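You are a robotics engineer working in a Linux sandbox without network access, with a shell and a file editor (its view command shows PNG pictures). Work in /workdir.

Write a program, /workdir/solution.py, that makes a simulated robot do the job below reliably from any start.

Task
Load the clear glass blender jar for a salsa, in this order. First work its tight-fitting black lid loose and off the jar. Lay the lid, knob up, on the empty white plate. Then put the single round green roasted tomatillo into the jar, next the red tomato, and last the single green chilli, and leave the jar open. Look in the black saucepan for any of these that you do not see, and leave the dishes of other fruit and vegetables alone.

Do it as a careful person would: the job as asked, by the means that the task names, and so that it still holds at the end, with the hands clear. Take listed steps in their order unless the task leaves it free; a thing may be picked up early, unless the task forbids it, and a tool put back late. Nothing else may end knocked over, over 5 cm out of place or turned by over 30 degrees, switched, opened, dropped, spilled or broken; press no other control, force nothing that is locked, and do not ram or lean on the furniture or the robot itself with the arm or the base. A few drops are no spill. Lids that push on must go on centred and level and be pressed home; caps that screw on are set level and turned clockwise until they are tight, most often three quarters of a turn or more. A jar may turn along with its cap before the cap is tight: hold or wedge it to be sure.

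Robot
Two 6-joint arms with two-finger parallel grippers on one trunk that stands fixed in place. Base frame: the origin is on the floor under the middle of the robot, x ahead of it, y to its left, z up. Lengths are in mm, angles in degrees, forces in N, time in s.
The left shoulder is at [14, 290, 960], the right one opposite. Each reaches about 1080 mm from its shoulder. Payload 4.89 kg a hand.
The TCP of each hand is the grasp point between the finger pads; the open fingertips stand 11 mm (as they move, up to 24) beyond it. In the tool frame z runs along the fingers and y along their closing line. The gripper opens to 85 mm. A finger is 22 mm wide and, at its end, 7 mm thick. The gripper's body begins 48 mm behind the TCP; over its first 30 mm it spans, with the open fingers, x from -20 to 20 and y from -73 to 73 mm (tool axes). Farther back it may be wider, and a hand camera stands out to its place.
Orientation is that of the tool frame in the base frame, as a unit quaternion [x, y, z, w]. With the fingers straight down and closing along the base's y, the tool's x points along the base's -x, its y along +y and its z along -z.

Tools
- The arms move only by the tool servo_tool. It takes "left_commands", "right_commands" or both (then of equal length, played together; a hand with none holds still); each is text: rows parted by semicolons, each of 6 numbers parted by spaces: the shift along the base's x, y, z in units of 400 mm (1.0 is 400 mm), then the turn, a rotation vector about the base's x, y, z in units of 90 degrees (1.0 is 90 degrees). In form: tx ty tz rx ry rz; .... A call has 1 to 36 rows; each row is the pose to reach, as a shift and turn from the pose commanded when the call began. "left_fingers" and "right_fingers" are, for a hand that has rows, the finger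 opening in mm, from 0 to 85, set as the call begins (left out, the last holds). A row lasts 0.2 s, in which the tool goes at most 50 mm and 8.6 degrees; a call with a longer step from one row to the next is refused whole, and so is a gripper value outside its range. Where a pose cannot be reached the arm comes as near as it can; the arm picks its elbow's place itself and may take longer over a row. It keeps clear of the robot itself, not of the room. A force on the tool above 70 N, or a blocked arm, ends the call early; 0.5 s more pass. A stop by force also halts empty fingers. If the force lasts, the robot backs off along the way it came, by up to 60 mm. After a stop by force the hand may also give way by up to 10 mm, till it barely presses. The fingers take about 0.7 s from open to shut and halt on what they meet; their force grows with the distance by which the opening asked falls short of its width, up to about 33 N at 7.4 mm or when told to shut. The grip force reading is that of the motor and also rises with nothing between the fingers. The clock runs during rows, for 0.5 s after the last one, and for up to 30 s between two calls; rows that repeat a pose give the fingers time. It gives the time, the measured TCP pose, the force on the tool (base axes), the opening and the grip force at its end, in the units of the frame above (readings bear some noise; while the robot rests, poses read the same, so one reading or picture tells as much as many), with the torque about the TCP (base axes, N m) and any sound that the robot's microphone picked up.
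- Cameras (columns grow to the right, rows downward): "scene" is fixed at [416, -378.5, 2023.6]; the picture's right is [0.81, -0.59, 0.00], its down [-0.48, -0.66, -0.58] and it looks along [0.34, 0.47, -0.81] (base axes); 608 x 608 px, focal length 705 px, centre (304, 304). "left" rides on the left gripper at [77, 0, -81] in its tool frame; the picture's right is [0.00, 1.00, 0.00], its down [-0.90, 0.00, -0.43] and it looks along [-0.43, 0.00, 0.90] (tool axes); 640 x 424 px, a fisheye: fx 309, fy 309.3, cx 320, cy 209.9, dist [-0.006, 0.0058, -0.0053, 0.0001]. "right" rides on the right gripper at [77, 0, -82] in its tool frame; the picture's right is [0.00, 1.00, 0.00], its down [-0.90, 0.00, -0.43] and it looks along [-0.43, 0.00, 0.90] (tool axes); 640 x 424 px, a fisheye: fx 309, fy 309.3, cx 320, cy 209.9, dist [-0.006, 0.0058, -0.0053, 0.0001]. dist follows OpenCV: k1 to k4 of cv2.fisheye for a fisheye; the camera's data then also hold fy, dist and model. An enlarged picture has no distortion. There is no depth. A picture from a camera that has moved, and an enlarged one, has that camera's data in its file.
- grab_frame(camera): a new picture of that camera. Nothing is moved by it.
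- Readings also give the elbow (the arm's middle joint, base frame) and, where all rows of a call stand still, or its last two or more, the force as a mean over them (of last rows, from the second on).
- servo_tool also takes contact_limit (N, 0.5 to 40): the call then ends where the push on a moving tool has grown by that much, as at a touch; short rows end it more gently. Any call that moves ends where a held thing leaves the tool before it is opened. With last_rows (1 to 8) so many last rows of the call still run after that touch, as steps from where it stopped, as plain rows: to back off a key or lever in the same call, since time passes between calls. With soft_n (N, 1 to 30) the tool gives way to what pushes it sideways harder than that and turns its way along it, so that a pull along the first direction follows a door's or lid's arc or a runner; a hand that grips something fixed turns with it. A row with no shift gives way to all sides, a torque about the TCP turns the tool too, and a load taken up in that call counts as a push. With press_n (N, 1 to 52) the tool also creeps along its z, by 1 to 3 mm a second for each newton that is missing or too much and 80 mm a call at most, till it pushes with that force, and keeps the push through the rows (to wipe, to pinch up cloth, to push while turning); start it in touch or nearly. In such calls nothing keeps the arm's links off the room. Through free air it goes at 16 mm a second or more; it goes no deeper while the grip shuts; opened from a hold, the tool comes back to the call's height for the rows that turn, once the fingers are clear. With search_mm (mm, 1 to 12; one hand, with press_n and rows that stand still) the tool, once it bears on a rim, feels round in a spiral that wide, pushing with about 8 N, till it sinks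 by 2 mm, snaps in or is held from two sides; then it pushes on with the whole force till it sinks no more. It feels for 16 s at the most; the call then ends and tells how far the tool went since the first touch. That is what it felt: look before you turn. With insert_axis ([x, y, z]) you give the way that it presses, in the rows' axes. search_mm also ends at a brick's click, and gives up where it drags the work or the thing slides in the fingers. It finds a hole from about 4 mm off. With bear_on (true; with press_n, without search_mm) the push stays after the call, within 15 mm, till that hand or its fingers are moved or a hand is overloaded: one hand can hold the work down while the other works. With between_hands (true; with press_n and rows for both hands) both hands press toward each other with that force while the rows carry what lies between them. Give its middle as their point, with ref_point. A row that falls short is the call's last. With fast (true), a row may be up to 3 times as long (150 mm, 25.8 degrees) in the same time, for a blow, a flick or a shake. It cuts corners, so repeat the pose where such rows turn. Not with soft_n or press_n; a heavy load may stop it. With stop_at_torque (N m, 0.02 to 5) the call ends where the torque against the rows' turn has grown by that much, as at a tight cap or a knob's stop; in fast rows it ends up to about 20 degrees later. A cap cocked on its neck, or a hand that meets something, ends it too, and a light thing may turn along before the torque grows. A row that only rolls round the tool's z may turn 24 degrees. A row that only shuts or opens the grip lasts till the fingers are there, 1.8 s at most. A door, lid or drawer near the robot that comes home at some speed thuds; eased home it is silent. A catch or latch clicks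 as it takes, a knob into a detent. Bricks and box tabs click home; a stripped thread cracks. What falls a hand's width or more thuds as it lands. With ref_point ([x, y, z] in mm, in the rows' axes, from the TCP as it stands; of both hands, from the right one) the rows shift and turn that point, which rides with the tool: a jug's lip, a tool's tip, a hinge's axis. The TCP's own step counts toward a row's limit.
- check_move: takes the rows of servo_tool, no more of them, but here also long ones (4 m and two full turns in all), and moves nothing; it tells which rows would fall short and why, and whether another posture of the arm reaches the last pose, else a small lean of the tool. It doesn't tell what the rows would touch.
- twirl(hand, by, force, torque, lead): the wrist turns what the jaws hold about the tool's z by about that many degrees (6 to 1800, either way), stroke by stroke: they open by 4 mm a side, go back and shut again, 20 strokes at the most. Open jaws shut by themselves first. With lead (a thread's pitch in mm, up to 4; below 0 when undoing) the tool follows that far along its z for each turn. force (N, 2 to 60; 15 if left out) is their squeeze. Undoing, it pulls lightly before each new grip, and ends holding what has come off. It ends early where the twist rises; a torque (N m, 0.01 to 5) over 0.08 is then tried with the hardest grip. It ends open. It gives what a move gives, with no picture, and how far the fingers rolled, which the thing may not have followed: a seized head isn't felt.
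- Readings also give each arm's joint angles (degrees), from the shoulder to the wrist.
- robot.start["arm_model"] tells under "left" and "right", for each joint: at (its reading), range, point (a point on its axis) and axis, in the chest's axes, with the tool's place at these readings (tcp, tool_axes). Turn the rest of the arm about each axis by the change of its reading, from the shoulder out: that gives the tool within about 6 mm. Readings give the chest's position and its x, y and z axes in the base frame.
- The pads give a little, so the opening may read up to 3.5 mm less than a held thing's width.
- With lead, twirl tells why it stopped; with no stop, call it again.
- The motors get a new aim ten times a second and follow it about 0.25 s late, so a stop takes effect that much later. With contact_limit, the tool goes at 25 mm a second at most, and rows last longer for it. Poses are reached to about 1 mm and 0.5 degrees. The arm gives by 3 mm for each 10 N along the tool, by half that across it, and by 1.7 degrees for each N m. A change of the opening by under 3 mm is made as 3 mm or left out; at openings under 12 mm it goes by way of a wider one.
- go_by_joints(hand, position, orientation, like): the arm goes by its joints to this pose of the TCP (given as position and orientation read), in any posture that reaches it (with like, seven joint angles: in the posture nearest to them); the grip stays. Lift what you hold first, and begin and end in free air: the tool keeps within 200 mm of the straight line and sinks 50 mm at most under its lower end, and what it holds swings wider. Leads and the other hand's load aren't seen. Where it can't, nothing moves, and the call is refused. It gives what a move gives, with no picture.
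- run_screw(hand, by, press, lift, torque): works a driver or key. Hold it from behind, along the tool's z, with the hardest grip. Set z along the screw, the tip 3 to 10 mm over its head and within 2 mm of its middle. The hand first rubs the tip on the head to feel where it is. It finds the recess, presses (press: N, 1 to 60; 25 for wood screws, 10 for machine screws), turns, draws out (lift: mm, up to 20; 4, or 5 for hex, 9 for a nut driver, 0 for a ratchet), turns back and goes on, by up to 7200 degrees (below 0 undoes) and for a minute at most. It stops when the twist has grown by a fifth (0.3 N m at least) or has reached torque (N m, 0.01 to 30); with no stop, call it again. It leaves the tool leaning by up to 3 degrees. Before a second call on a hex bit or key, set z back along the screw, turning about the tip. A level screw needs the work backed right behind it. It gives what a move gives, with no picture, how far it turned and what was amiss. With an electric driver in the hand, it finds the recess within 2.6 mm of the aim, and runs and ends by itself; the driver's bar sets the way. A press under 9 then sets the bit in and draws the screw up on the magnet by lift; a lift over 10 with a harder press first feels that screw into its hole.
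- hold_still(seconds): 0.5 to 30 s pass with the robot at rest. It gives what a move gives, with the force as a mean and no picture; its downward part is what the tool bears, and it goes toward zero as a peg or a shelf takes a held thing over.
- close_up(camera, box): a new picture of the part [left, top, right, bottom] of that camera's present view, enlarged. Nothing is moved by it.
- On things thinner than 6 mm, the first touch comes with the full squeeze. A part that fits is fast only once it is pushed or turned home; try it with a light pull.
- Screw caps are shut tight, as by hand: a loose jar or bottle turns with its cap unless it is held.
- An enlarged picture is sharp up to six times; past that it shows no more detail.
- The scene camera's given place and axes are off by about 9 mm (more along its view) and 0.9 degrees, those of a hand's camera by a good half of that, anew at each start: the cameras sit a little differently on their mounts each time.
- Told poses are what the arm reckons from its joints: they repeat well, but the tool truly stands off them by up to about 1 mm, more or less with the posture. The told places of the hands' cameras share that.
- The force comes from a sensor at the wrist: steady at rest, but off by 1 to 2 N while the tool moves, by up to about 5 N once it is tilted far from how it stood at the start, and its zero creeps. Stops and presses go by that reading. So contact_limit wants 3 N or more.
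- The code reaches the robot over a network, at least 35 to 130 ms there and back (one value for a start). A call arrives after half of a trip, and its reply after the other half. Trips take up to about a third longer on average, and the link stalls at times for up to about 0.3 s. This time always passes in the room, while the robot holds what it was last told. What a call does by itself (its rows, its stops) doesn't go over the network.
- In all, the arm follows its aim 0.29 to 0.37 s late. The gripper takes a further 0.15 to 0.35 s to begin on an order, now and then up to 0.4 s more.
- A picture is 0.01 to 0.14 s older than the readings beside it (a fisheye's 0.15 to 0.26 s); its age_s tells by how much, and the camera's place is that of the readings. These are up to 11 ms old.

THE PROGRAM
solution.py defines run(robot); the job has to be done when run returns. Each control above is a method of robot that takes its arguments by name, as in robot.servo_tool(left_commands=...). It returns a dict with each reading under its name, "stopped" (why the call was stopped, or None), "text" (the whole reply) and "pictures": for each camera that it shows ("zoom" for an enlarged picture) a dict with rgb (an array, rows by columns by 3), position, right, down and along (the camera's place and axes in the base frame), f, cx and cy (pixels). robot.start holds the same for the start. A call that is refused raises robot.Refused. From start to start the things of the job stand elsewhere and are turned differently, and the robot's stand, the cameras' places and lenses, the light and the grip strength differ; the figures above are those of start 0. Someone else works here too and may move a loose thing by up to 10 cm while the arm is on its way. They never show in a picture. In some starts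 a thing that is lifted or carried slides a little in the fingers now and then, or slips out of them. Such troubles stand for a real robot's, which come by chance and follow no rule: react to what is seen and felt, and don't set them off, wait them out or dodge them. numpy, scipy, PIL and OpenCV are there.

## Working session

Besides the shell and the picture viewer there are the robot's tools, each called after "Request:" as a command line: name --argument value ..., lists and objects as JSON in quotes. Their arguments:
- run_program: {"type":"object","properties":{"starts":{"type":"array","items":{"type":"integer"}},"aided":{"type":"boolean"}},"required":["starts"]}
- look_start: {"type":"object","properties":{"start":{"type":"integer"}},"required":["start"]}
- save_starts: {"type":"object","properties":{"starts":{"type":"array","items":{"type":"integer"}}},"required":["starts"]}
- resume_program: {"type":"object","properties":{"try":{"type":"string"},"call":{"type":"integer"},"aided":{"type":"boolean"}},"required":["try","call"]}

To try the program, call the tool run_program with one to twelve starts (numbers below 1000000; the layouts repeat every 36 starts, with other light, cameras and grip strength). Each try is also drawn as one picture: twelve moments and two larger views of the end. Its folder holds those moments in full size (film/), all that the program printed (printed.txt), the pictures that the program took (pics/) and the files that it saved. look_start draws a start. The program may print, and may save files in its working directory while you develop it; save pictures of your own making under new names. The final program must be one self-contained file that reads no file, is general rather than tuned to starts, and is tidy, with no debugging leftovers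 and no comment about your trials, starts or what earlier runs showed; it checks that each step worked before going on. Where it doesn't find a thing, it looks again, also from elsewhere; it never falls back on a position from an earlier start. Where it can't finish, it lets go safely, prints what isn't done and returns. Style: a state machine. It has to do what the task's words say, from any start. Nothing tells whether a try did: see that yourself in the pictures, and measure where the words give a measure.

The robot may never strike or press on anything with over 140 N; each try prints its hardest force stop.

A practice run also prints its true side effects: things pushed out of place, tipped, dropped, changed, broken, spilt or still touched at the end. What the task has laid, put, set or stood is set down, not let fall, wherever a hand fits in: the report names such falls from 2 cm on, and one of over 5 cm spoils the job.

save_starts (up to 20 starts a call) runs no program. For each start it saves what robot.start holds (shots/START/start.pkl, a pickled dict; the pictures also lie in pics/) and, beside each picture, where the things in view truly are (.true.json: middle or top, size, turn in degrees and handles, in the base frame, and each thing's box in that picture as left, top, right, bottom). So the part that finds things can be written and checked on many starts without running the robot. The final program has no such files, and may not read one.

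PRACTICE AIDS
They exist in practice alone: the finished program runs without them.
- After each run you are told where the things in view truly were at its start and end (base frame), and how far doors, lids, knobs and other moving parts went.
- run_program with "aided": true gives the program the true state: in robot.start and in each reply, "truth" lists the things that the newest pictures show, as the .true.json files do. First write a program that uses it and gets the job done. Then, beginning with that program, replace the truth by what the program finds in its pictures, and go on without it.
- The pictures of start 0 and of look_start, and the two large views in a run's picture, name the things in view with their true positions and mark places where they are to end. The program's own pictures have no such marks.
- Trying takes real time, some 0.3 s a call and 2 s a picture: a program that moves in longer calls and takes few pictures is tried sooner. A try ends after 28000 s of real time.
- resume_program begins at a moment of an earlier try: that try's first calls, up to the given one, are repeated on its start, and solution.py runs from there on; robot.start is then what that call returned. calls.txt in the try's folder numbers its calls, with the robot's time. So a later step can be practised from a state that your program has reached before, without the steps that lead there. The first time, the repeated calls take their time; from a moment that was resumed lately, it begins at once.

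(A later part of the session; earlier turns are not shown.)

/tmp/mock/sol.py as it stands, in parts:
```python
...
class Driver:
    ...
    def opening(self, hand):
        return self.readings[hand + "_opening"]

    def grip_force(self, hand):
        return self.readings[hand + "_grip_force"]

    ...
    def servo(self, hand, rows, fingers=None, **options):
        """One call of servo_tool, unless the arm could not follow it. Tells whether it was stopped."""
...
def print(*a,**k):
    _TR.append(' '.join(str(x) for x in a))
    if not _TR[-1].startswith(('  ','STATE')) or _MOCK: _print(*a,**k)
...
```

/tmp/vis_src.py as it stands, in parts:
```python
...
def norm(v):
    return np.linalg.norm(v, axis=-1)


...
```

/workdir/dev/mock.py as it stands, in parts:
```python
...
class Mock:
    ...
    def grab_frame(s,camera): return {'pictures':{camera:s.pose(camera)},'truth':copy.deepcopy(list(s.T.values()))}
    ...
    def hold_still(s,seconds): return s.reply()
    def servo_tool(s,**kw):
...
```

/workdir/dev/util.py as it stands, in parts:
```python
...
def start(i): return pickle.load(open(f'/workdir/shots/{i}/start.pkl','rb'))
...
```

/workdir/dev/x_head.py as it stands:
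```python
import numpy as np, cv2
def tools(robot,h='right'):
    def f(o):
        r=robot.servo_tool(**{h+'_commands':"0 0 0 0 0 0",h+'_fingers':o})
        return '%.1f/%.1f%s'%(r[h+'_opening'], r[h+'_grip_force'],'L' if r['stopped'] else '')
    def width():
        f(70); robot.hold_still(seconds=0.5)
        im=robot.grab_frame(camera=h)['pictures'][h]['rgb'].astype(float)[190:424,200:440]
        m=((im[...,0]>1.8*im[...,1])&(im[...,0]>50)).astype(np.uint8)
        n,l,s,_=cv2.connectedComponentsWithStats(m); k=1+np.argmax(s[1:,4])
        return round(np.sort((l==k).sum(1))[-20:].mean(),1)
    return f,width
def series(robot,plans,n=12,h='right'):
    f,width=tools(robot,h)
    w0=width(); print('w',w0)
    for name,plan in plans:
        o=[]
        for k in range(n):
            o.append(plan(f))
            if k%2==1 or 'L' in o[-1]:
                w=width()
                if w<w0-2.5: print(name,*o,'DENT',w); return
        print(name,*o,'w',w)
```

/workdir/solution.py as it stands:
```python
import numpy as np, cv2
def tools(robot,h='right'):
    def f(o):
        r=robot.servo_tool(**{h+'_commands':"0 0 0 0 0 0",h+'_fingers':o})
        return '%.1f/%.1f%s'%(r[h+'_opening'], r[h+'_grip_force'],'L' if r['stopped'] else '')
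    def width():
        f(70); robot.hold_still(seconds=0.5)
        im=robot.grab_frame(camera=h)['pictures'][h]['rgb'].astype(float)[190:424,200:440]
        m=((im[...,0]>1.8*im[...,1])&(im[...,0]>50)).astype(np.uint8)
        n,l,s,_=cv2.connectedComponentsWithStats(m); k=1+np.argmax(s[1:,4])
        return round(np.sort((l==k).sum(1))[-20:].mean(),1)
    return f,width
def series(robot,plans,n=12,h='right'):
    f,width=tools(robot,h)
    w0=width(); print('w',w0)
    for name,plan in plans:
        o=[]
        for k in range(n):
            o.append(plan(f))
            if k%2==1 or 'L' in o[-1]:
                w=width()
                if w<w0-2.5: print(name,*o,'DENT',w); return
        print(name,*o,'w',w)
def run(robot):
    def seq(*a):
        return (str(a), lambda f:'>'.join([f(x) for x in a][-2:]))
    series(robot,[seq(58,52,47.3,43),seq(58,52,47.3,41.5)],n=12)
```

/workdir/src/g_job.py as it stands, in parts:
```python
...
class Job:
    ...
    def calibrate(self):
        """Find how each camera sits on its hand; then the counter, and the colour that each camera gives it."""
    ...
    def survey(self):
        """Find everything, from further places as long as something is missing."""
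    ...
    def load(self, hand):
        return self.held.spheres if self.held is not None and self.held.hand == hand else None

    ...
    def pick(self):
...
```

```bash
cd /workdir && cat > dev/t4.py <<'E'
import pickle,glob,sys,os,numpy as np
from scipy.spatial.transform import Rotation as R
rows=[]
bad={'037_start228','037_start230','037_start231','020_start57','020_start58','020_start59'}
for d in sorted(glob.glob('/workdir/runs/0[123]*')):
    if not os.path.exists(d+'/log.pkl'): continue
    L=[e for e in pickle.load(open(d+'/log.pkl','rb')) if e['name']=='servo_tool']
    S=max(max(e['r']['left_grip_force'],e['r']['right_grip_force']) for e in L)
    done=False
    for i,e in enumerate(L):
        for h in ('left','right'):
            f=e['kw'].get(h+'_fingers')
            if not done and f is not None and 41<f<44.5 and 'plum tomato' in e['truth'] and np.linalg.norm(np.array(e['r'][h+'_position'])-e['truth']['plum tomato']['centre'])<40:
                done=True
                t=L[i-1]['truth']['plum tomato']; F=R.from_quat(e['r'][h+'_orientation']).as_matrix()
                c=(np.array(t['centre'])-e['r'][h+'_position'])@F
                yaw=np.radians(t['yaw']); ax=np.array([np.cos(yaw),np.sin(yaw),0])
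                ask=np.degrees(np.arcsin(F[:,1]@ax)); slope=np.degrees(np.arcsin(F[2,1])); pitch=np.degrees(np.arcsin(-F[2,2]))
                n=os.path.basename(d)
                rows.append((n,h[0],S,ask,slope,pitch,*c,e['r'][h+'_opening'],e['r'][h+'_grip_force'],f,L[i-1]['r'][h+'_opening']-(L[i-1]['kw'].get(h+'_fingers') or 0)))
A=np.array([r[2:] for r in rows],float)
print('strength askew slope pitch cx cy cz op F asked off'); 
for q in (0,10,50,90,100): print(q,np.round(np.percentile(A,q,axis=0),1))
for r in rows:
    if r[0] in bad or r[0] in('035_start203','038_start230','034_start141'): print(r[0],r[1],np.round(r[2:],1))
B=A[np.abs(A[:,9]-41.3)<.1]
for lo,hi in ((20,26),(26,32),(32,38),(38,42),(42,47)):
    m=(B[:,0]>=lo)&(B[:,0]<hi); print(lo,hi,m.sum(),np.round(np.percentile(B[m,7],[0,25,50,75,100]),1),np.round(np.percentile(B[m,8],[0,25,50,75,100]),1))
E
python dev/t4.py
```

```text
strength askew slope pitch cx cy cz op F asked off
0 [20.1 -8.1 -4.4 79.7 -4.2 -2.2  7.4 43.6  0.  41.3 -0.2]
10 [23.1 -1.9 -3.6 84.6 -1.2 -1.4  7.7 44.4  4.1 41.3 -0.1]
50 [31.8  3.9 -0.3 85.   0.4 -0.6  8.2 44.9  9.9 41.3  0.3]
90 [42.2  9.7  0.6 85.2  2.5  0.4  8.7 46.3 13.5 44.3  0.5]
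100 [45.5 18.1  1.9 85.4  4.5  1.3  9.3 54.3 14.6 44.3  0.7]
020_start57 r [38.2  0.8 -3.  84.9 -1.8 -0.1  7.6 44.5  0.1 44.3  0.3]
020_start58 r [28.2  5.  -1.4 85.2  0.1 -0.1  8.1 54.3  0.  44.3 -0.2]
020_start59 r [29.1  6.5 -0.2 84.6  0.7 -0.4  7.5 54.2  0.2 44.3 -0.1]
034_start141 r [43.2  4.2 -3.8 84.6  2.6 -0.7  8.7 43.6 10.6 41.3  0.2]
035_start203 r [32.5  6.7 -0.9 84.9  0.4 -1.2  8.  43.7  5.1 41.3  0.3]
037_start228 r [45.1 18.1 -3.2 84.4  0.7 -0.4  8.6 44.4 14.2 41.3  0. ]
037_start230 r [34.2 12.5 -0.2 84.8 -0.1 -0.8  7.4 44.1  6.2 41.3  0. ]
037_start231 r [45.5  4.3  0.4 85.1  1.1 -1.1  7.7 47.9  1.6 41.3  0.4]
038_start230 r [34.3  7.9  0.4 85.2  1.  -1.6  8.3 44.1 12.5 41.3  0. ]
20 26 18 [44.3 44.7 45.  45.4 47.2] [ 7.2  8.1  9.6 10.  12.1]
26 32 28 [44.  44.5 44.9 45.3 46.8] [ 7.3  8.4  9.8 10.8 14.5]
32 38 15 [43.7 44.1 44.8 45.  45.6] [ 5.1  9.4 10.6 12.4 14.2]
38 42 21 [44.  44.4 44.8 44.9 45.6] [ 9.4 10.9 12.8 13.6 14.5]
42 47 14 [43.6 44.4 44.6 45.1 47.9] [ 1.6 11.4 12.2 13.7 14.6]
```

```bash
cd /workdir && cat dev/x_head.py - > solution.py <<'E'
def run(robot):
    def s(r): return '%.1f/%.1f%s'%(r['right_opening'], r['right_grip_force'],'L' if r['stopped'] else '')
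    n=[0]
    def plan(f):
        f(58); f(50); n[0]+=1
        t=robot.hold_still(seconds=0.5)['clock']
        r=robot.servo_tool(right_commands="0 0 %.5f 0 0 0"%(0.0008*(-1)**n[0]),right_fingers=42.5)
        o=['%.1fs'%(r['clock']-t),s(r)]
        for k in range(3): o.append(s(robot.hold_still(seconds=0.5)))
        return '\n'+' '.join(o)
    series(robot,[('move',plan)],n=20)
E
```

```text
(no output)
```

Request:
resume_program --try "037_start231" --call 137

```text
start 231: the program ran to its end; ended at 221 s after 20 calls; force stops 0; side effects: plum tomato broken; picture: runs/052_start231/film.png
truly, at the start (base frame, mm): blender jar middle [774.0, 42.0, 1017.0], turned 96.0 degrees; blender lid middle [777.0, 18.0, 1150.0], turned 96.0 degrees; enamel plate middle [879.0, 575.0, 911.0], turned 75.0 degrees; roasted tomatillo middle [889.0, -335.0, 964.0], turned -93.0 degrees; plum tomato middle [851.0, -255.0, 972.0], turned -95.0 degrees; jalapeno chilli middle [841.0, 337.0, 911.0], turned -110.0 degrees
truly, at the end (base frame, mm): blender jar middle [861.0, 21.0, 1017.0], turned 92.0 degrees; blender lid middle [878.0, 576.0, 927.0], turned -176.0 degrees; enamel plate middle [879.0, 575.0, 911.0], turned 75.0 degrees; roasted tomatillo middle [838.0, -12.0, 940.0], turned -53.0 degrees; plum tomato middle [849.0, -255.0, 972.0], turned -95.0 degrees; jalapeno chilli middle [841.0, 337.0, 911.0], turned -110.0 degrees; saucepan middle [903.0, -358.0, 1005.0], turned -52.0 degrees; blender rotor middle [862.0, -3.0, 928.0], turned to 0.0 degrees (shut 0.0, open 360.0); oven light button middle [640.0, -280.0, 830.0], slid to -0.0 (shut 0.0, open 4.0); oven knob middle [637.0, -215.0, 834.0], turned to 0.0 degrees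 (shut 0.0, open 240.0); front left burner knob middle [636.0, -425.0, 836.0], turned to 0.0 degrees (shut 0.0, open 160.0); comal griddle middle [982.0, -619.0, 959.0], turned -68.0 degrees; back left burner knob middle [636.0, -513.0, 836.0], turned to 0.0 degrees (shut 0.0, open 160.0); centre burner knob middle [636.0, -601.0, 836.0], turned to 0.0 degrees (shut 0.0, open 160.0)
truly, parts that move: blender rotor turns from 0 (shut) to 360 (open) degrees: 0 at the start, 0 to 0 on the way, 0 at the end; oven light button slides from 0 (shut) to 4 (open) mm: -0 at the start, -0 to -0 on the way, -0 at the end; oven knob turns from 0 (shut) to 240 (open) degrees: 0 at the start, 0 to 0 on the way, 0 at the end; front left burner knob turns from 0 (shut) to 160 (open) degrees: 0 at the start, 0 to 0 on the way, 0 at the end; back left burner knob turns from 0 (shut) to 160 (open) degrees: 0 at the start, 0 to 0 on the way, 0 at the end; centre burner knob turns from 0 (shut) to 160 (open) degrees: 0 at the start, 0 to 0 on the way, 0 at the end
w 133.8
move 
1.1s 44.8/7.5 44.8/8.0 44.8/7.7 44.8/7.6 
2.3s 42.8/0.0L 42.8/0.0 42.8/0.1 42.8/0.1 DENT 116.4
```

```bash
cd /workdir && grep -n -B1 "41.3}" runs/037_start221/trace.txt runs/037_start227/trace.txt runs/038_start230/trace.txt | cut -c1-200; cat dev/x_head.py - > solution.py <<'E'
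def run(robot):
    def seq(*a):
        return (str(a), lambda f:[f(x) for x in a][-1])
    series(robot,[seq(58,50,41.3),seq(58,46)],n=20)
E
```

```text
runs/037_start221/trace.txt-104-  #105 146.7 r rows1 {'right_fingers': 50.0} [849.7, -205.0, 980.0] F [-0.2, -0.2, -0.1] op 50.4 0.0  
runs/037_start221/trace.txt:105:  #106 148.6 r rows1 {'right_fingers': 41.3} [849.9, -204.7, 980.7] F [0.1, -0.6, 2.6] op 44.5 11.9  
--
runs/037_start227/trace.txt-155-  #169 234.2 r rows1 {'right_fingers': 50.0} [851.1, -207.0, 979.6] F [-0.2, 0.1, -0.7] op 50.5 0.0  
runs/037_start227/trace.txt:156:  #170 235.4 r rows1 {'right_fingers': 41.3} [851.0, -206.9, 980.0] F [-0.3, 0.0, 1.8] op 45.2 9.7  
--
runs/038_start230/trace.txt-132-  #137 188.6 r rows1 {'right_fingers': 50.0} [849.4, -204.8, 979.7] F [-0.1, 0.4, -0.3] op 50.0 0.1  
runs/038_start230/trace.txt:133:  #138 189.9 r rows1 {'right_fingers': 41.3} [849.5, -204.8, 980.4] F [0.1, 0.2, 0.6] op 44.1 12.5  
```

Request:
resume_program --try "037_start221" --call 105

```text
start 221: the program ran to its end; ended at 160 s after 12 calls; force stops 0; side effects: none; picture: runs/053_start221/film.png
truly, at the start (base frame, mm): blender jar middle [798.0, 82.0, 1017.0], turned -159.0 degrees; blender lid middle [820.0, 91.0, 1150.0], turned -159.0 degrees; enamel plate middle [795.0, 455.0, 911.0], turned 149.0 degrees; roasted tomatillo middle [889.0, -285.0, 964.0], turned -93.0 degrees; plum tomato middle [851.0, -205.0, 972.0], turned -95.0 degrees; jalapeno chilli middle [853.0, 258.0, 911.0], turned 4.0 degrees
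truly, at the end (base frame, mm): blender jar middle [798.0, 82.0, 1017.0], turned -159.0 degrees; blender lid middle [795.0, 456.0, 927.0], turned -159.0 degrees; enamel plate middle [795.0, 455.0, 911.0], turned 149.0 degrees; roasted tomatillo middle [814.0, 63.0, 938.0], turned 92.0 degrees; plum tomato middle [850.0, -205.0, 972.0], turned -95.0 degrees; jalapeno chilli middle [853.0, 258.0, 911.0], turned 4.0 degrees; saucepan middle [903.0, -308.0, 1005.0], turned -52.0 degrees; oven light button middle [640.0, -230.0, 830.0], slid to -0.0 (shut 0.0, open 4.0); oven knob middle [637.0, -165.0, 834.0], turned to 0.0 degrees (shut 0.0, open 240.0); blender rotor middle [820.0, 91.0, 928.0], turned to -0.1 degrees (shut 0.0, open 360.0); front left burner knob middle [636.0, -375.0, 836.0], turned to 0.0 degrees (shut 0.0, open 160.0); comal griddle middle [982.0, -569.0, 959.0], turned -68.0 degrees; back left burner knob middle [636.0, -463.0, 836.0], turned to 0.0 degrees (shut 0.0, open 160.0); herb jar middle [1165.0, 62.0, 1004.0], turned -70.0 degrees; lid middle [1165.0, 62.0, 1089.0], turned -70.0 degrees; centre burner knob middle [636.0, -551.0, 836.0], turned to 0.0 degrees (shut 0.0, open 160.0)
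truly, parts that move: blender rotor turns from 0 (shut) to 360 (open) degrees: -0 at the start, -0.1 to -0 on the way, -0.1 at the end; oven knob turns from 0 (shut) to 240 (open) degrees: 0 at the start, 0 to 0 on the way, 0 at the end; oven light button slides from 0 (shut) to 4 (open) mm: -0 at the start, -0 to -0 on the way, -0 at the end; pot drawer slides from 0 (shut) to 350 (open) mm: 0 at the start, 0 to 0 on the way, 0 at the end; pan drawer slides from 0 (shut) to 350 (open) mm: 0 at the start, 0 to 0 on the way, 0 at the end; front left burner knob turns from 0 (shut) to 160 (open) degrees: 0 at the start, 0 to 0 on the way, 0 at the end; back left burner knob turns from 0 (shut) to 160 (open) degrees: 0 at the start, 0 to 0 on the way, 0 at the end; centre burner knob turns from 0 (shut) to 160 (open) degrees: 0 at the start, 0 to 0 on the way, 0 at the end
w 133.0
(58, 50, 41.3) 44.5/11.2 44.5/11.0 DENT 127.5
```

```bash
cd /workdir && sed -i 's/if w<w0-2.5/if w<w0-9/; s/if k%2==1 or/if k%4==3 or/' dev/x_head.py && cat dev/x_head.py - > solution.py <<'E'
def run(robot):
    def seq(*a):
        return (str(a), lambda f:[f(x) for x in a][-1])
    series(robot,[seq(58,50,44),seq(58,46),seq(58,50,41.3)],n=16)
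E
```

```text
(no output)
```

Request:
resume_program --try "037_start221" --call 105

```text
start 221: the program ran to its end; ended at 167 s after 18 calls; force stops 0; side effects: plum tomato broken; picture: runs/054_start221/film.png
truly, at the start (base frame, mm): blender jar middle [798.0, 82.0, 1017.0], turned -159.0 degrees; blender lid middle [820.0, 91.0, 1150.0], turned -159.0 degrees; enamel plate middle [795.0, 455.0, 911.0], turned 149.0 degrees; roasted tomatillo middle [889.0, -285.0, 964.0], turned -93.0 degrees; plum tomato middle [851.0, -205.0, 972.0], turned -95.0 degrees; jalapeno chilli middle [853.0, 258.0, 911.0], turned 4.0 degrees
truly, at the end (base frame, mm): blender jar middle [798.0, 82.0, 1017.0], turned -159.0 degrees; blender lid middle [795.0, 456.0, 927.0], turned -159.0 degrees; enamel plate middle [795.0, 455.0, 911.0], turned 149.0 degrees; roasted tomatillo middle [814.0, 63.0, 938.0], turned 92.0 degrees; plum tomato middle [850.0, -205.0, 972.0], turned -95.0 degrees; jalapeno chilli middle [853.0, 258.0, 911.0], turned 4.0 degrees; saucepan middle [903.0, -308.0, 1005.0], turned -52.0 degrees; oven light button middle [640.0, -230.0, 830.0], slid to -0.0 (shut 0.0, open 4.0); oven knob middle [637.0, -165.0, 834.0], turned to 0.0 degrees (shut 0.0, open 240.0); blender rotor middle [820.0, 91.0, 928.0], turned to -0.1 degrees (shut 0.0, open 360.0); front left burner knob middle [636.0, -375.0, 836.0], turned to 0.0 degrees (shut 0.0, open 160.0); comal griddle middle [982.0, -569.0, 959.0], turned -68.0 degrees; back left burner knob middle [636.0, -463.0, 836.0], turned to 0.0 degrees (shut 0.0, open 160.0); herb jar middle [1165.0, 62.0, 1004.0], turned -70.0 degrees; lid middle [1165.0, 62.0, 1089.0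], turned -70.0 degrees; centre burner knob middle [636.0, -551.0, 836.0], turned to 0.0 degrees (shut 0.0, open 160.0)
truly, parts that move: oven light button slides from 0 (shut) to 4 (open) mm: -0 at the start, -0 to -0 on the way, -0 at the end; oven knob turns from 0 (shut) to 240 (open) degrees: 0 at the start, 0 to 0 on the way, 0 at the end; blender rotor turns from 0 (shut) to 360 (open) degrees: -0.1 at the start, -0.1 to -0.1 on the way, -0.1 at the end; front left burner knob turns from 0 (shut) to 160 (open) degrees: 0 at the start, 0 to 0 on the way, 0 at the end; back left burner knob turns from 0 (shut) to 160 (open) degrees: 0 at the start, 0 to 0 on the way, 0 at the end; centre burner knob turns from 0 (shut) to 160 (open) degrees: 0 at the start, 0 to 0 on the way, 0 at the end
w 134.9
(58, 50, 44) 44.5/29.5L 45.2/5.9 44.5/0.1L DENT 123.2
```

```bash
cd /workdir && python - <<'E'
import pickle,glob,os,numpy as np,collections
L=pickle.load(open('runs/037_start221/log.pkl','rb'))
print([ (e['name'],list(e['r'].keys())) for e in L if e['name']=='check_move'][0])
print([ (e['name'],list(e['r'].keys())) for e in L if e['name']=='grab_frame'][0])
D=collections.defaultdict(list)
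for d in sorted(glob.glob('/workdir/runs/03[0-8]*')):
    if not os.path.exists(d+'/log.pkl'): continue
    A=pickle.load(open(d+'/log.pkl','rb'))
    S=max(max(e['r'].get('left_grip_force',0),e['r'].get('right_grip_force',0)) for e in A)
    for p,e in zip(A,A[1:]):
        if e['name']!='servo_tool' or p['name']!='servo_tool': continue
        for h in('left','right'):
            f=e['kw'].get(h+'_fingers')
            if f is not None and np.linalg.norm(np.subtract(e['r'][h+'_position'],p['r'][h+'_position']))<3:
                D[round(f,1)].append((e['r']['clock']-p['r']['clock'],e['r'][h+'_opening']-f,e['r'][h+'_grip_force'],S,bool(e['r']['stopped'])))
for f in (0.0,39.0,30.3,50.0,41.3,29.0,20.3,55.0):
    a=np.array(D[f]); print(f,len(a),'dur',np.histogram(a[:,0],np.arange(0.6,2.7,0.2))[0],'short',np.round(np.percentile(a[:,1],[0,50,100]),1),'F',np.round(np.percentile(a[:,2],[0,50,100]),1),'stops',a[:,4].sum())
a=np.array(D[30.3]); print(np.round(a[np.argsort(a[:,3])][::4,:4],1).tolist())
a=np.array(D[41.3]); print(np.round(a[np.argsort(a[:,0])][::3,:4],1).tolist())
E
```

```text
('check_move', ['stopped', 'every row is in reach'])
('grab_frame', ['stopped', 'taken'])
0.0 202 dur [ 0  0  0  3 61 63 27  8 19 14] short [ 3.9 15.9 39.8] F [16.7 31.1 45.5] stops 0.0
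39.0 73 dur [ 0  0  3 31 37  2  0  0  0  0] short [-0.4  0.2  0.6] F [0.  0.  0.9] stops 0.0
30.3 73 dur [ 0  0  5 30 20  1 12  4  1  0] short [4.8 5.6 6.1] F [10.2 15.7 24. ] stops 0.0
50.0 102 dur [ 0  0  3 54 40  3  1  1  0  0] short [-0.4  0.4  0.8] F [0.  0.1 0.6] stops 1.0
41.3 76 dur [ 0  1  2 22 10  3 27  9  2  0] short [0.4 3.5 6.6] F [ 0.  10.6 14.6] stops 1.0
29.0 85 dur [ 0  1  1 31 46  5  0  1  0  0] short [-0.9  0.2  0.5] F [0.  0.1 3.4] stops 1.0
20.3 84 dur [ 0  0 15 34 18  2 10  3  2  0] short [3.1 5.6 7.3] F [ 9.  16.8 27.2] stops 0.0
55.0 1 dur [0 1 0 0 0 0 0 0 0 0] short [0.3 0.3 0.3] F [0.1 0.1 0.1] stops 0.0
[[1.4, 6.1, 10.2, 20.1], [1.2, 5.7, 12.2, 22.2], [1.1, 5.8, 12.9, 23.4], [1.5, 5.8, 11.1, 25.3], [2.0, 5.7, 14.9, 26.3], [1.1, 5.7, 15.1, 27.1], [1.3, 5.7, 17.4, 27.7], [1.4, 5.6, 14.4, 30.4], [1.3, 5.7, 14.7, 31.4], [1.4, 5.7, 13.2, 32.5], [1.9, 5.4, 19.4, 35.2], [1.4, 5.8, 17.1, 36.2], [1.3, 5.7, 16.4, 38.2], [1.4, 5.7, 17.1, 38.9], [1.5, 5.3, 18.9, 40.1], [1.4, 5.2, 22.5, 41.3], [1.9, 5.2, 23.5, 42.2], [1.3, 5.3, 23.6, 43.3], [2.2, 5.0, 24.0, 45.5]]
[[0.9, 0.4, 0.0, 45.5], [1.2, 3.5, 8.1, 25.3], [1.3, 3.9, 10.6, 35.3], [1.3, 4.0, 12.2, 42.3], [1.3, 3.5, 11.1, 40.8], [1.3, 3.1, 8.2, 31.4], [1.3, 3.6, 10.1, 38.2], [1.3, 3.1, 9.8, 43.2], [1.4, 3.1, 10.9, 41.6], [1.4, 4.3, 7.3, 20.1], [1.4, 0.4, 0.1, 35.4], [1.5, 3.5, 14.2, 38.9], [1.7, 2.4, 5.1, 32.5], [1.9, 2.8, 13.8, 42.0], [1.9, 3.2, 10.2, 23.1], [1.9, 3.2, 11.9, 42.2], [2.0, 3.1, 12.7, 41.0], [2.0, 3.1, 13.2, 41.1], [2.0, 3.4, 9.9, 24.3], [2.0, 3.9, 9.5, 22.3], [2.0, 3.1, 8.7, 22.4], [2.0, 3.5, 11.1, 38.7], [2.1, 3.1, 14.2, 45.1], [2.1, 3.1, 8.1, 20.3], [2.2, 4.0, 12.8, 35.4], [2.3, 3.1, 9.2, 26.4]]
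```

```bash
cd /workdir && cat dev/x_head.py - > solution.py <<'E'
def run(robot):
    def s(r): return '%.1f/%.1f%s'%(r['right_opening'], r['right_grip_force'],'L' if r['stopped'] else '')
    def plan(f):
        f(58); f(50)
        t=robot.servo_tool(right_commands="0 0 0.01 0 0 0")['clock']
        r=robot.servo_tool(right_commands="0 0 -0.01 0 0 0",right_fingers=44)
        o=['%.1fs'%(r['clock']-t),s(r)]
        for k in range(3): o.append(s(robot.hold_still(seconds=0.5)))
        return '\n'+' '.join(o)
    series(robot,[('move',plan)],n=20)
E
```

```text
(no output)
```

Request:
resume_program --try "037_start221" --call 105

```text
start 221: the program ran to its end; ended at 329 s after 158 calls; force stops 0; side effects: none; picture: runs/055_start221/film.png
truly, at the start (base frame, mm): blender jar middle [798.0, 82.0, 1017.0], turned -159.0 degrees; blender lid middle [820.0, 91.0, 1150.0], turned -159.0 degrees; enamel plate middle [795.0, 455.0, 911.0], turned 149.0 degrees; roasted tomatillo middle [889.0, -285.0, 964.0], turned -93.0 degrees; plum tomato middle [851.0, -205.0, 972.0], turned -95.0 degrees; jalapeno chilli middle [853.0, 258.0, 911.0], turned 4.0 degrees
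truly, at the end (base frame, mm): blender jar middle [798.0, 82.0, 1017.0], turned -159.0 degrees; blender lid middle [795.0, 456.0, 927.0], turned -159.0 degrees; enamel plate middle [795.0, 455.0, 911.0], turned 149.0 degrees; roasted tomatillo middle [814.0, 63.0, 938.0], turned 92.0 degrees; plum tomato middle [850.0, -205.0, 972.0], turned -97.0 degrees; jalapeno chilli middle [853.0, 258.0, 911.0], turned 4.0 degrees; saucepan middle [903.0, -308.0, 1005.0], turned -52.0 degrees; oven light button middle [640.0, -230.0, 830.0], slid to -0.0 (shut 0.0, open 4.0); oven knob middle [637.0, -165.0, 834.0], turned to 0.0 degrees (shut 0.0, open 240.0); blender rotor middle [820.0, 91.0, 928.0], turned to -0.1 degrees (shut 0.0, open 360.0); front left burner knob middle [636.0, -375.0, 836.0], turned to 0.0 degrees (shut 0.0, open 160.0); comal griddle middle [982.0, -569.0, 959.0], turned -68.0 degrees; back left burner knob middle [636.0, -463.0, 836.0], turned to 0.0 degrees (shut 0.0, open 160.0); herb jar middle [1165.0, 62.0, 1004.0], turned -70.0 degrees; lid middle [1165.0, 62.0, 1089.0], turned -70.0 degrees; centre burner knob middle [636.0, -551.0, 836.0], turned to 0.0 degrees (shut 0.0, open 160.0)
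truly, parts that move: oven light button slides from 0 (shut) to 4 (open) mm: -0 at the start, -0 to -0 on the way, -0 at the end; oven knob turns from 0 (shut) to 240 (open) degrees: 0 at the start, 0 to 0 on the way, 0 at the end; blender rotor turns from 0 (shut) to 360 (open) degrees: -0.1 at the start, -0.1 to -0.1 on the way, -0.1 at the end; front left burner knob turns from 0 (shut) to 160 (open) degrees: 0 at the start, 0 to 0 on the way, 0 at the end; back left burner knob turns from 0 (shut) to 160 (open) degrees: 0 at the start, 0 to 0 on the way, 0 at the end; centre burner knob turns from 0 (shut) to 160 (open) degrees: 0 at the start, 0 to 0 on the way, 0 at the end
w 134.9
move 
1.6s 44.5/0.0 45.5/3.6 45.5/4.2 45.5/4.2 
1.5s 45.5/4.1 45.5/4.2 45.5/4.5 45.5/4.6 
1.6s 45.5/3.6 45.5/3.6 45.5/3.4 45.5/3.8 
1.5s 45.5/4.5 45.5/4.1 45.5/4.4 45.5/4.4 
1.5s 45.5/4.3 45.5/4.5 45.5/4.4 45.5/4.7 
1.5s 45.5/4.5 45.5/3.8 45.5/4.4 45.5/4.1 
1.5s 45.5/4.3 45.5/4.0 45.5/4.5 45.5/4.1 
1.5s 45.5/3.3 45.5/4.1 45.5/4.4 45.5/4.3 
1.6s 45.5/4.4 45.5/4.4 45.5/4.1 45.5/3.8 
1.5s 45.5/3.7 45.5/3.8 45.5/3.9 45.5/4.2 
1.6s 45.5/4.3 45.5/3.7 45.5/4.3 45.5/3.9 
1.6s 45.2/4.4 45.5/4.0 45.5/3.5 45.5/3.1 
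1.5s 45.2/3.5 45.2/4.0 45.2/3.8 45.2/4.3 
1.5s 45.2/3.7 45.2/4.3 45.2/4.5 45.2/3.8 
1.5s 45.5/5.1 45.5/4.2 45.5/4.4 45.5/4.3 
1.5s 45.5/3.0 45.5/3.7 45.5/4.6 45.2/3.5 
1.5s 45.5/3.8 45.5/5.0 45.5/4.4 45.5/4.6 
1.5s 45.5/3.7 45.5/3.5 45.5/4.1 45.5/3.7 
1.5s 45.5/4.0 45.5/4.8 45.5/4.7 45.5/4.2 
1.5s 45.5/4.0 45.5/4.5 45.5/4.1 45.5/4.5 w 131.5
```

```bash
cd /workdir && cat dev/x_head.py - > solution.py <<'E'
def run(robot):
    def s(r): return '%.1f/%.1f%s'%(r['right_opening'], r['right_grip_force'],'L' if r['stopped'] else '')
    def move(a,b):
        def plan(f):
            f(a)
            t=robot.servo_tool(right_commands="0 0 0.01 0 0 0")['clock']
            r=robot.servo_tool(right_commands="0 0 -0.01 0 0 0",right_fingers=b)
            return '%.1fs:'%(r['clock']-t)+s(r)+'>'+s(robot.hold_still(seconds=0.5))
        return (('move',a,b),plan)
    def still(a,b):
        def plan(f):
            f(a); t=robot.hold_still(seconds=0.5)['clock']
            r=robot.servo_tool(right_commands="0 0 0 0 0 0;0 0 0 0 0 0;0 0 0 0 0 0;0 0 0 0 0 0;0 0 0 0 0 0",right_fingers=b)
            return '%.1fs:'%(r['clock']-t)+s(r)
        return (('still',a,b),plan)
    series(robot,[move(51,44),move(70,44),still(51,44)],n=16)
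E
```

```text
(no output)
```

Request:
resume_program --try "037_start231" --call 137

```text
start 231: the program ran to its end; ended at 223 s after 22 calls; force stops 0; side effects: plum tomato broken; picture: runs/056_start231/film.png
truly, at the start (base frame, mm): blender jar middle [774.0, 42.0, 1017.0], turned 96.0 degrees; blender lid middle [777.0, 18.0, 1150.0], turned 96.0 degrees; enamel plate middle [879.0, 575.0, 911.0], turned 75.0 degrees; roasted tomatillo middle [889.0, -335.0, 964.0], turned -93.0 degrees; plum tomato middle [851.0, -255.0, 972.0], turned -95.0 degrees; jalapeno chilli middle [841.0, 337.0, 911.0], turned -110.0 degrees
truly, at the end (base frame, mm): blender jar middle [861.0, 21.0, 1017.0], turned 92.0 degrees; blender lid middle [878.0, 576.0, 927.0], turned -176.0 degrees; enamel plate middle [879.0, 575.0, 911.0], turned 75.0 degrees; roasted tomatillo middle [838.0, -12.0, 940.0], turned -53.0 degrees; plum tomato middle [850.0, -255.0, 972.0], turned -95.0 degrees; jalapeno chilli middle [841.0, 337.0, 911.0], turned -110.0 degrees; saucepan middle [903.0, -358.0, 1005.0], turned -52.0 degrees; blender rotor middle [862.0, -3.0, 928.0], turned to 0.0 degrees (shut 0.0, open 360.0); oven light button middle [640.0, -280.0, 830.0], slid to -0.0 (shut 0.0, open 4.0); oven knob middle [637.0, -215.0, 834.0], turned to 0.0 degrees (shut 0.0, open 240.0); front left burner knob middle [636.0, -425.0, 836.0], turned to 0.0 degrees (shut 0.0, open 160.0); comal griddle middle [982.0, -619.0, 959.0], turned -68.0 degrees; back left burner knob middle [636.0, -513.0, 836.0], turned to 0.0 degrees (shut 0.0, open 160.0); centre burner knob middle [636.0, -601.0, 836.0], turned to 0.0 degrees (shut 0.0, open 160.0)
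truly, parts that move: blender rotor turns from 0 (shut) to 360 (open) degrees: 0 at the start, 0 to 0 on the way, 0 at the end; oven light button slides from 0 (shut) to 4 (open) mm: -0 at the start, -0 to -0 on the way, -0 at the end; oven knob turns from 0 (shut) to 240 (open) degrees: 0 at the start, 0 to 0 on the way, 0 at the end; front left burner knob turns from 0 (shut) to 160 (open) degrees: 0 at the start, 0 to 0 on the way, 0 at the end; back left burner knob turns from 0 (shut) to 160 (open) degrees: 0 at the start, 0 to 0 on the way, 0 at the end; centre burner knob turns from 0 (shut) to 160 (open) degrees: 0 at the start, 0 to 0 on the way, 0 at the end
w 133.8
('move', 51, 44) 1.5s:45.6/0.0>44.0/0.0 1.6s:44.0/0.0>44.0/0.0 1.5s:44.0/0.0>44.0/0.0 1.6s:44.0/0.1>44.0/0.0 DENT 118.0
```

```bash
cd /workdir && cat dev/x_head.py - > solution.py <<'E'
def run(robot):
    T=[robot.start['clock']]
    def c(rows,o=None,**k):
        if o is not None: k['right_fingers']=o
        r=robot.servo_tool(right_commands=rows,**k); d=r['clock']-T[0]; T[0]=r['clock']
        return '%s:%.1fs %.1f/%.1f%s|'%(o,d,r['right_opening'],r['right_grip_force'],'L' if r['stopped'] else '')
    Z="0 0 0 0 0 0"
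    c(Z,70); c("0 0 0.07 0 0 0;0 0 0.14 0 0 0")
    print('still',*[c(Z,o) for o in (None,60,50,48,46,45,44.5,41.5,38,36,39,41,42,50)])
    print('move1',*[c("0 0 %.3f 0 0 0"%(0.01*(-1)**i),o) for i,o in enumerate((None,None,60,50,48,46,42,70,10,70))])
    print('still2',*[c(Z+';'+Z,o) for o in (None,60,50,48,46,42,85,10,85)])
    print('fast',*[c("0 0 %.3f 0 0 0"%(0.01*(-1)**i),o,fast=True) for i,o in enumerate((None,None,60,50,10,70))])
    r=robot.servo_tool(right_commands=Z,right_fingers=68.5); print(r['text'][-500:])
E
```

```text
(no output)
```

Request:
resume_program --try "037_start231" --call 137

```text
start 231: the program ran to its end; ended at 256 s after 42 calls; force stops 0; side effects: none; picture: runs/057_start231/film.png
truly, at the start (base frame, mm): blender jar middle [774.0, 42.0, 1017.0], turned 96.0 degrees; blender lid middle [777.0, 18.0, 1150.0], turned 96.0 degrees; enamel plate middle [879.0, 575.0, 911.0], turned 75.0 degrees; roasted tomatillo middle [889.0, -335.0, 964.0], turned -93.0 degrees; plum tomato middle [851.0, -255.0, 972.0], turned -95.0 degrees; jalapeno chilli middle [841.0, 337.0, 911.0], turned -110.0 degrees
truly, at the end (base frame, mm): blender jar middle [861.0, 21.0, 1017.0], turned 92.0 degrees; blender lid middle [878.0, 576.0, 927.0], turned -176.0 degrees; enamel plate middle [879.0, 575.0, 911.0], turned 75.0 degrees; roasted tomatillo middle [838.0, -12.0, 940.0], turned -53.0 degrees; plum tomato middle [851.0, -255.0, 972.0], turned -95.0 degrees; jalapeno chilli middle [841.0, 337.0, 911.0], turned -110.0 degrees; saucepan middle [903.0, -358.0, 1005.0], turned -52.0 degrees; blender rotor middle [862.0, -3.0, 928.0], turned to 0.0 degrees (shut 0.0, open 360.0); oven light button middle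 [640.0, -280.0, 830.0], slid to -0.0 (shut 0.0, open 4.0); oven knob middle [637.0, -215.0, 834.0], turned to 0.0 degrees (shut 0.0, open 240.0); front left burner knob middle [636.0, -425.0, 836.0], turned to 0.0 degrees (shut 0.0, open 160.0); comal griddle middle [982.0, -619.0, 959.0], turned -68.0 degrees; back left burner knob middle [636.0, -513.0, 836.0], turned to 0.0 degrees (shut 0.0, open 160.0)
truly, parts that move: blender rotor turns from 0 (shut) to 360 (open) degrees: 0 at the start, 0 to 0 on the way, 0 at the end; oven light button slides from 0 (shut) to 4 (open) mm: -0 at the start, -0 to -0 on the way, -0 at the end; oven knob turns from 0 (shut) to 240 (open) degrees: 0 at the start, 0 to 0 on the way, 0 at the end; front left burner knob turns from 0 (shut) to 160 (open) degrees: 0 at the start, 0 to 0 on the way, 0 at the end; back left burner knob turns from 0 (shut) to 160 (open) degrees: 0 at the start, 0 to 0 on the way, 0 at the end; centre burner knob turns from 0 (shut) to 160 (open) degrees: 0 at the start, 0 to 0 on the way, 0 at the end
still None:0.9s 70.3/0.1| 60:1.3s 60.5/0.1| 50:1.1s 50.4/0.1| 48:1.6s 47.3/0.0| 46:0.9s 47.3/0.0| 45:1.6s 44.5/0.0| 44.5:0.9s 44.5/0.1| 41.5:1.6s 41.2/0.0| 38:1.5s 38.4/0.0| 36:1.6s 35.3/0.1| 39:1.5s 39.2/0.1| 41:1.6s 42.3/0.0| 42:0.9s 42.3/0.0| 50:1.3s 50.4/0.0|
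move1 None:1.0s 50.4/0.1| None:0.9s 50.4/0.1| 60:1.6s 60.5/0.0| 50:1.5s 50.4/0.0| 48:1.6s 47.3/0.0| 46:0.9s 47.3/0.1| 42:1.5s 42.3/0.0| 70:1.6s 70.3/0.0| 10:1.5s 10.1/0.1| 70:1.6s 70.8/0.0|
still2 None:1.1s 70.8/0.0| 60:1.5s 59.6/0.0| 50:1.5s 49.6/0.1| 48:1.1s 49.6/0.0| 46:1.1s 45.6/0.0| 42:1.8s 41.7/0.1| 85:1.7s 85.1/0.0| 10:1.9s 10.1/0.0| 85:2.1s 85.1/0.1|
fast None:0.9s 85.1/0.0| None:0.9s 85.1/0.1| 60:1.6s 60.5/0.0| 50:1.5s 50.4/0.0| 10:1.5s 10.4/0.1| 70:1.6s 70.3/0.1|
ht_position: [850.4, -254.6, 1035.2]
right_orientation: [-0.702, 0.711, 0.032, 0.028]
right_wrist_force: [0.1, 1.3, 0.4]
right_mean force: [0.1, 1.28, 0.42]
right_wrist_torque: [-0.19, 0.01, 0.03]
right_opening: 70.3
right_grip_force: 0.1
right_joint angles: [0.8, 45.3, 0.0, 42.1, 87.1, 85.1, -88.6]
right_elbow: [362.0, -409.0, 1259.0]
right joints allow a turn about the tool's z of: [260.0, -80.0]
chest position: [0.0, -0.0, 959.9]
chest axes: [[1.0, 0.0, 0.0], [0.0, 1.0, 0.0], [0.0, 0.0, 1.0]]
```

```bash
cd /workdir && cat dev/x_head.py - > solution.py <<'E'
def run(robot):
    def s(r): return '%.1f/%.1f%s'%(r['right_opening'], r['right_grip_force'],'L' if r['stopped'] else '')
    def wedge(o):
        def plan(f):
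            f(60); robot.servo_tool(right_commands="0 0 0.075 0 0 0"); a=f(o)
            r=robot.servo_tool(right_commands=';'.join("0 0 %.4f 0 0 0"%(-0.075*k/10) for k in range(1,11)))
            q=robot.hold_still(seconds=0.5)
            return '%s>%s>%s Fz%.1f z%.1f|'%(a,s(r),s(q),q['right_wrist_force'][2],q['right_position'][2])
        return (('wedge',o),plan)
    series(robot,[wedge(45.5),wedge(44.5),wedge(43.5)],n=8)
E
```

```text
(no output)
```

Request:
resume_program --try "037_start231" --call 137

```text
start 231: the program ran to its end; ended at 399 s after 141 calls; force stops 0; side effects: plum tomato broken; picture: runs/058_start231/film.png
truly, at the start (base frame, mm): blender jar middle [774.0, 42.0, 1017.0], turned 96.0 degrees; blender lid middle [777.0, 18.0, 1150.0], turned 96.0 degrees; enamel plate middle [879.0, 575.0, 911.0], turned 75.0 degrees; roasted tomatillo middle [889.0, -335.0, 964.0], turned -93.0 degrees; plum tomato middle [851.0, -255.0, 972.0], turned -95.0 degrees; jalapeno chilli middle [841.0, 337.0, 911.0], turned -110.0 degrees
truly, at the end (base frame, mm): blender jar middle [861.0, 21.0, 1017.0], turned 92.0 degrees; blender lid middle [878.0, 576.0, 927.0], turned -176.0 degrees; enamel plate middle [879.0, 575.0, 911.0], turned 75.0 degrees; roasted tomatillo middle [838.0, -12.0, 940.0], turned -53.0 degrees; plum tomato middle [848.0, -263.0, 972.0], turned -96.0 degrees; jalapeno chilli middle [841.0, 337.0, 911.0], turned -110.0 degrees; saucepan middle [903.0, -358.0, 1005.0], turned -52.0 degrees; blender rotor middle [862.0, -3.0, 928.0], turned to 0.0 degrees (shut 0.0, open 360.0); oven light button middle [640.0, -280.0, 830.0], slid to -0.0 (shut 0.0, open 4.0); oven knob middle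 [637.0, -215.0, 834.0], turned to 0.0 degrees (shut 0.0, open 240.0); front left burner knob middle [636.0, -425.0, 836.0], turned to 0.0 degrees (shut 0.0, open 160.0); comal griddle middle [982.0, -619.0, 959.0], turned -68.0 degrees; back left burner knob middle [636.0, -513.0, 836.0], turned to 0.0 degrees (shut 0.0, open 160.0); centre burner knob middle [636.0, -601.0, 836.0], turned to 0.0 degrees (shut 0.0, open 160.0)
truly, parts that move: blender rotor turns from 0 (shut) to 360 (open) degrees: 0 at the start, 0 to 0 on the way, 0 at the end; oven light button slides from 0 (shut) to 4 (open) mm: -0 at the start, -0 to -0 on the way, -0 at the end; oven knob turns from 0 (shut) to 240 (open) degrees: 0 at the start, 0 to 0 on the way, 0 at the end; front left burner knob turns from 0 (shut) to 160 (open) degrees: 0 at the start, 0 to 0 on the way, 0 at the end; back left burner knob turns from 0 (shut) to 160 (open) degrees: 0 at the start, 0 to 0 on the way, 0 at the end; centre burner knob turns from 0 (shut) to 160 (open) degrees: 0 at the start, 0 to 0 on the way, 0 at the end
w 133.8
('wedge', 45.5) 45.1/0.0>45.9/2.4>45.9/2.2 Fz3.1 z980.1| 45.9/0.2>44.8/8.0>44.8/7.4 Fz8.4 z983.3| 45.1/0.0>45.9/3.1>45.9/2.7 Fz3.1 z980.3| 45.9/0.0>45.9/2.2>45.9/1.8 Fz0.3 z979.5| 45.6/0.1>45.1/5.4>45.1/5.6 Fz5.7 z981.8| 45.6/0.0>45.9/2.0>45.9/1.9 Fz2.0 z980.0| 45.9/0.0>45.6/3.0>45.6/3.0 Fz4.0 z980.6| 45.6/0.1>45.9/2.6>45.9/2.4 Fz1.9 z980.1| w 134.1
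('wedge', 44.5) 44.8/0.1>44.8/6.7>44.8/6.0 Fz6.4 z983.0| 44.5/0.1>45.1/4.6>45.6/4.3 Fz4.2 z981.3| 44.0/0.0>45.1/3.7>45.1/3.6 Fz4.8 z981.2| 45.1/0.0>45.1/5.4>45.1/4.5 Fz4.9 z981.1| 44.8/0.0>45.1/5.1>45.1/4.5 Fz5.0 z981.7| 44.8/0.1>44.8/0.0>44.8/0.2 Fz0.3 z979.3| 44.8/0.1>44.8/0.0>44.8/0.0 Fz0.4 z979.8| 44.8/0.1>44.8/0.0>44.8/0.1 Fz0.6 z979.7| w 125.8
('wedge', 43.5) 43.7/0.0>43.7/0.0>43.7/0.1 Fz0.5 z979.6| 43.7/0.1>43.7/0.0>43.7/0.1 Fz0.8 z979.4| 43.7/0.1>43.7/0.1>43.7/0.1 Fz0.4 z979.5| 43.7/0.1>43.7/0.1>43.7/0.0 Fz0.7 z979.8| 43.7/0.0>43.7/0.0>43.7/0.1 Fz0.6 z979.6| 43.7/0.1>43.7/0.0>43.7/0.0 Fz0.5 z979.7| 43.7/0.1>43.7/0.0>43.7/0.0 Fz0.6 z979.4| 43.7/0.1>43.7/0.1>43.7/0.0 Fz0.6 z979.8| DENT 124.8
```

```bash
cd /workdir && ls runs/040_start231/film runs/052_start231/film; cat runs/040_start231/calls.txt | tail -3; python -c "
import cv2,glob
for f in sorted(glob.glob('runs/040_start231/film/*'))[:2]: print(f,cv2.imread(f).shape)"
```

```text
runs/040_start231/film:
00_0s.png
01_12s.png
02_33s.png
03_50s.png
04_69s.png
05_85s.png
06_103s.png
07_119s.png
08_142s.png
09_158s.png
10_188s.png
11_202s.png

runs/052_start231/film:
00_197s.png
01_197s.png
02_208s.png
03_208s.png
04_208s.png
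05_208s.png
06_220s.png
07_220s.png
08_220s.png
09_220s.png
10_221s.png
11_221s.png
137 198.5 s servo_tool
138 200.5 s servo_tool
139 201.6 s hold_still
runs/040_start231/film/00_0s.png (400, 640, 3)
runs/040_start231/film/01_12s.png (400, 640, 3)
```

```bash
cd /workdir && cat > dev/x_series.py <<'E'

def _series(self,hand,kind):
    d=self.driver; robot=d.robot
    def f(o):
        st=d.servo(hand,np.zeros((1,6)),o); return st
    def width():
        f(70); robot.hold_still(seconds=0.5)
        im=robot.grab_frame(camera=hand)['pictures'][hand]['rgb'].astype(float)[190:424,200:440]
        m=((im[...,0]>1.8*im[...,1])&(im[...,0]>1.8*im[...,2])&(im[...,0]>40)).astype(np.uint8)
        n,l,s,_=cv2.connectedComponentsWithStats(m); k=1+np.argmax(s[1:,4])
        return np.sort((l==k).sum(1))[-20:].mean()
    w0=width(); out=[]
    for k in range(CYCLES):
        st=PLAN(f,d,hand)
        out.append('%.1f/%.0f%s'%(d.opening(hand),d.grip_force(hand),'L'*st))
        if st or d.grip_force(hand)<2 or k==CYCLES-1:
            w=width()/w0
            if w<0.945: break
    print(len(out),*out[:2],'..',*out[-2:],'w%.3f'%w)
    raise KeyboardInterrupt
Job.squeeze=_series
Job.remaining=lambda self:[TOMATO]
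def run(robot):
    j=Job(robot); j.calibrate(); j.survey(); j.blocked=TOMATO
    try: j.pick()
    except KeyboardInterrupt: pass
E
cat > dev/x_A.py <<'E'
CYCLES=14
def PLAN(f,d,hand):
    st=f(54.6)
    for k in range(3):
        st|=f(min(d.opening(hand),d.asked[hand])-3.5)
        if d.grip_force(hand)>3.2: break
    return st
E
cat src/[a-g]_*.py dev/x_A.py dev/x_series.py > solution.py; python -c "import solution"
```

```text
(no output)
```

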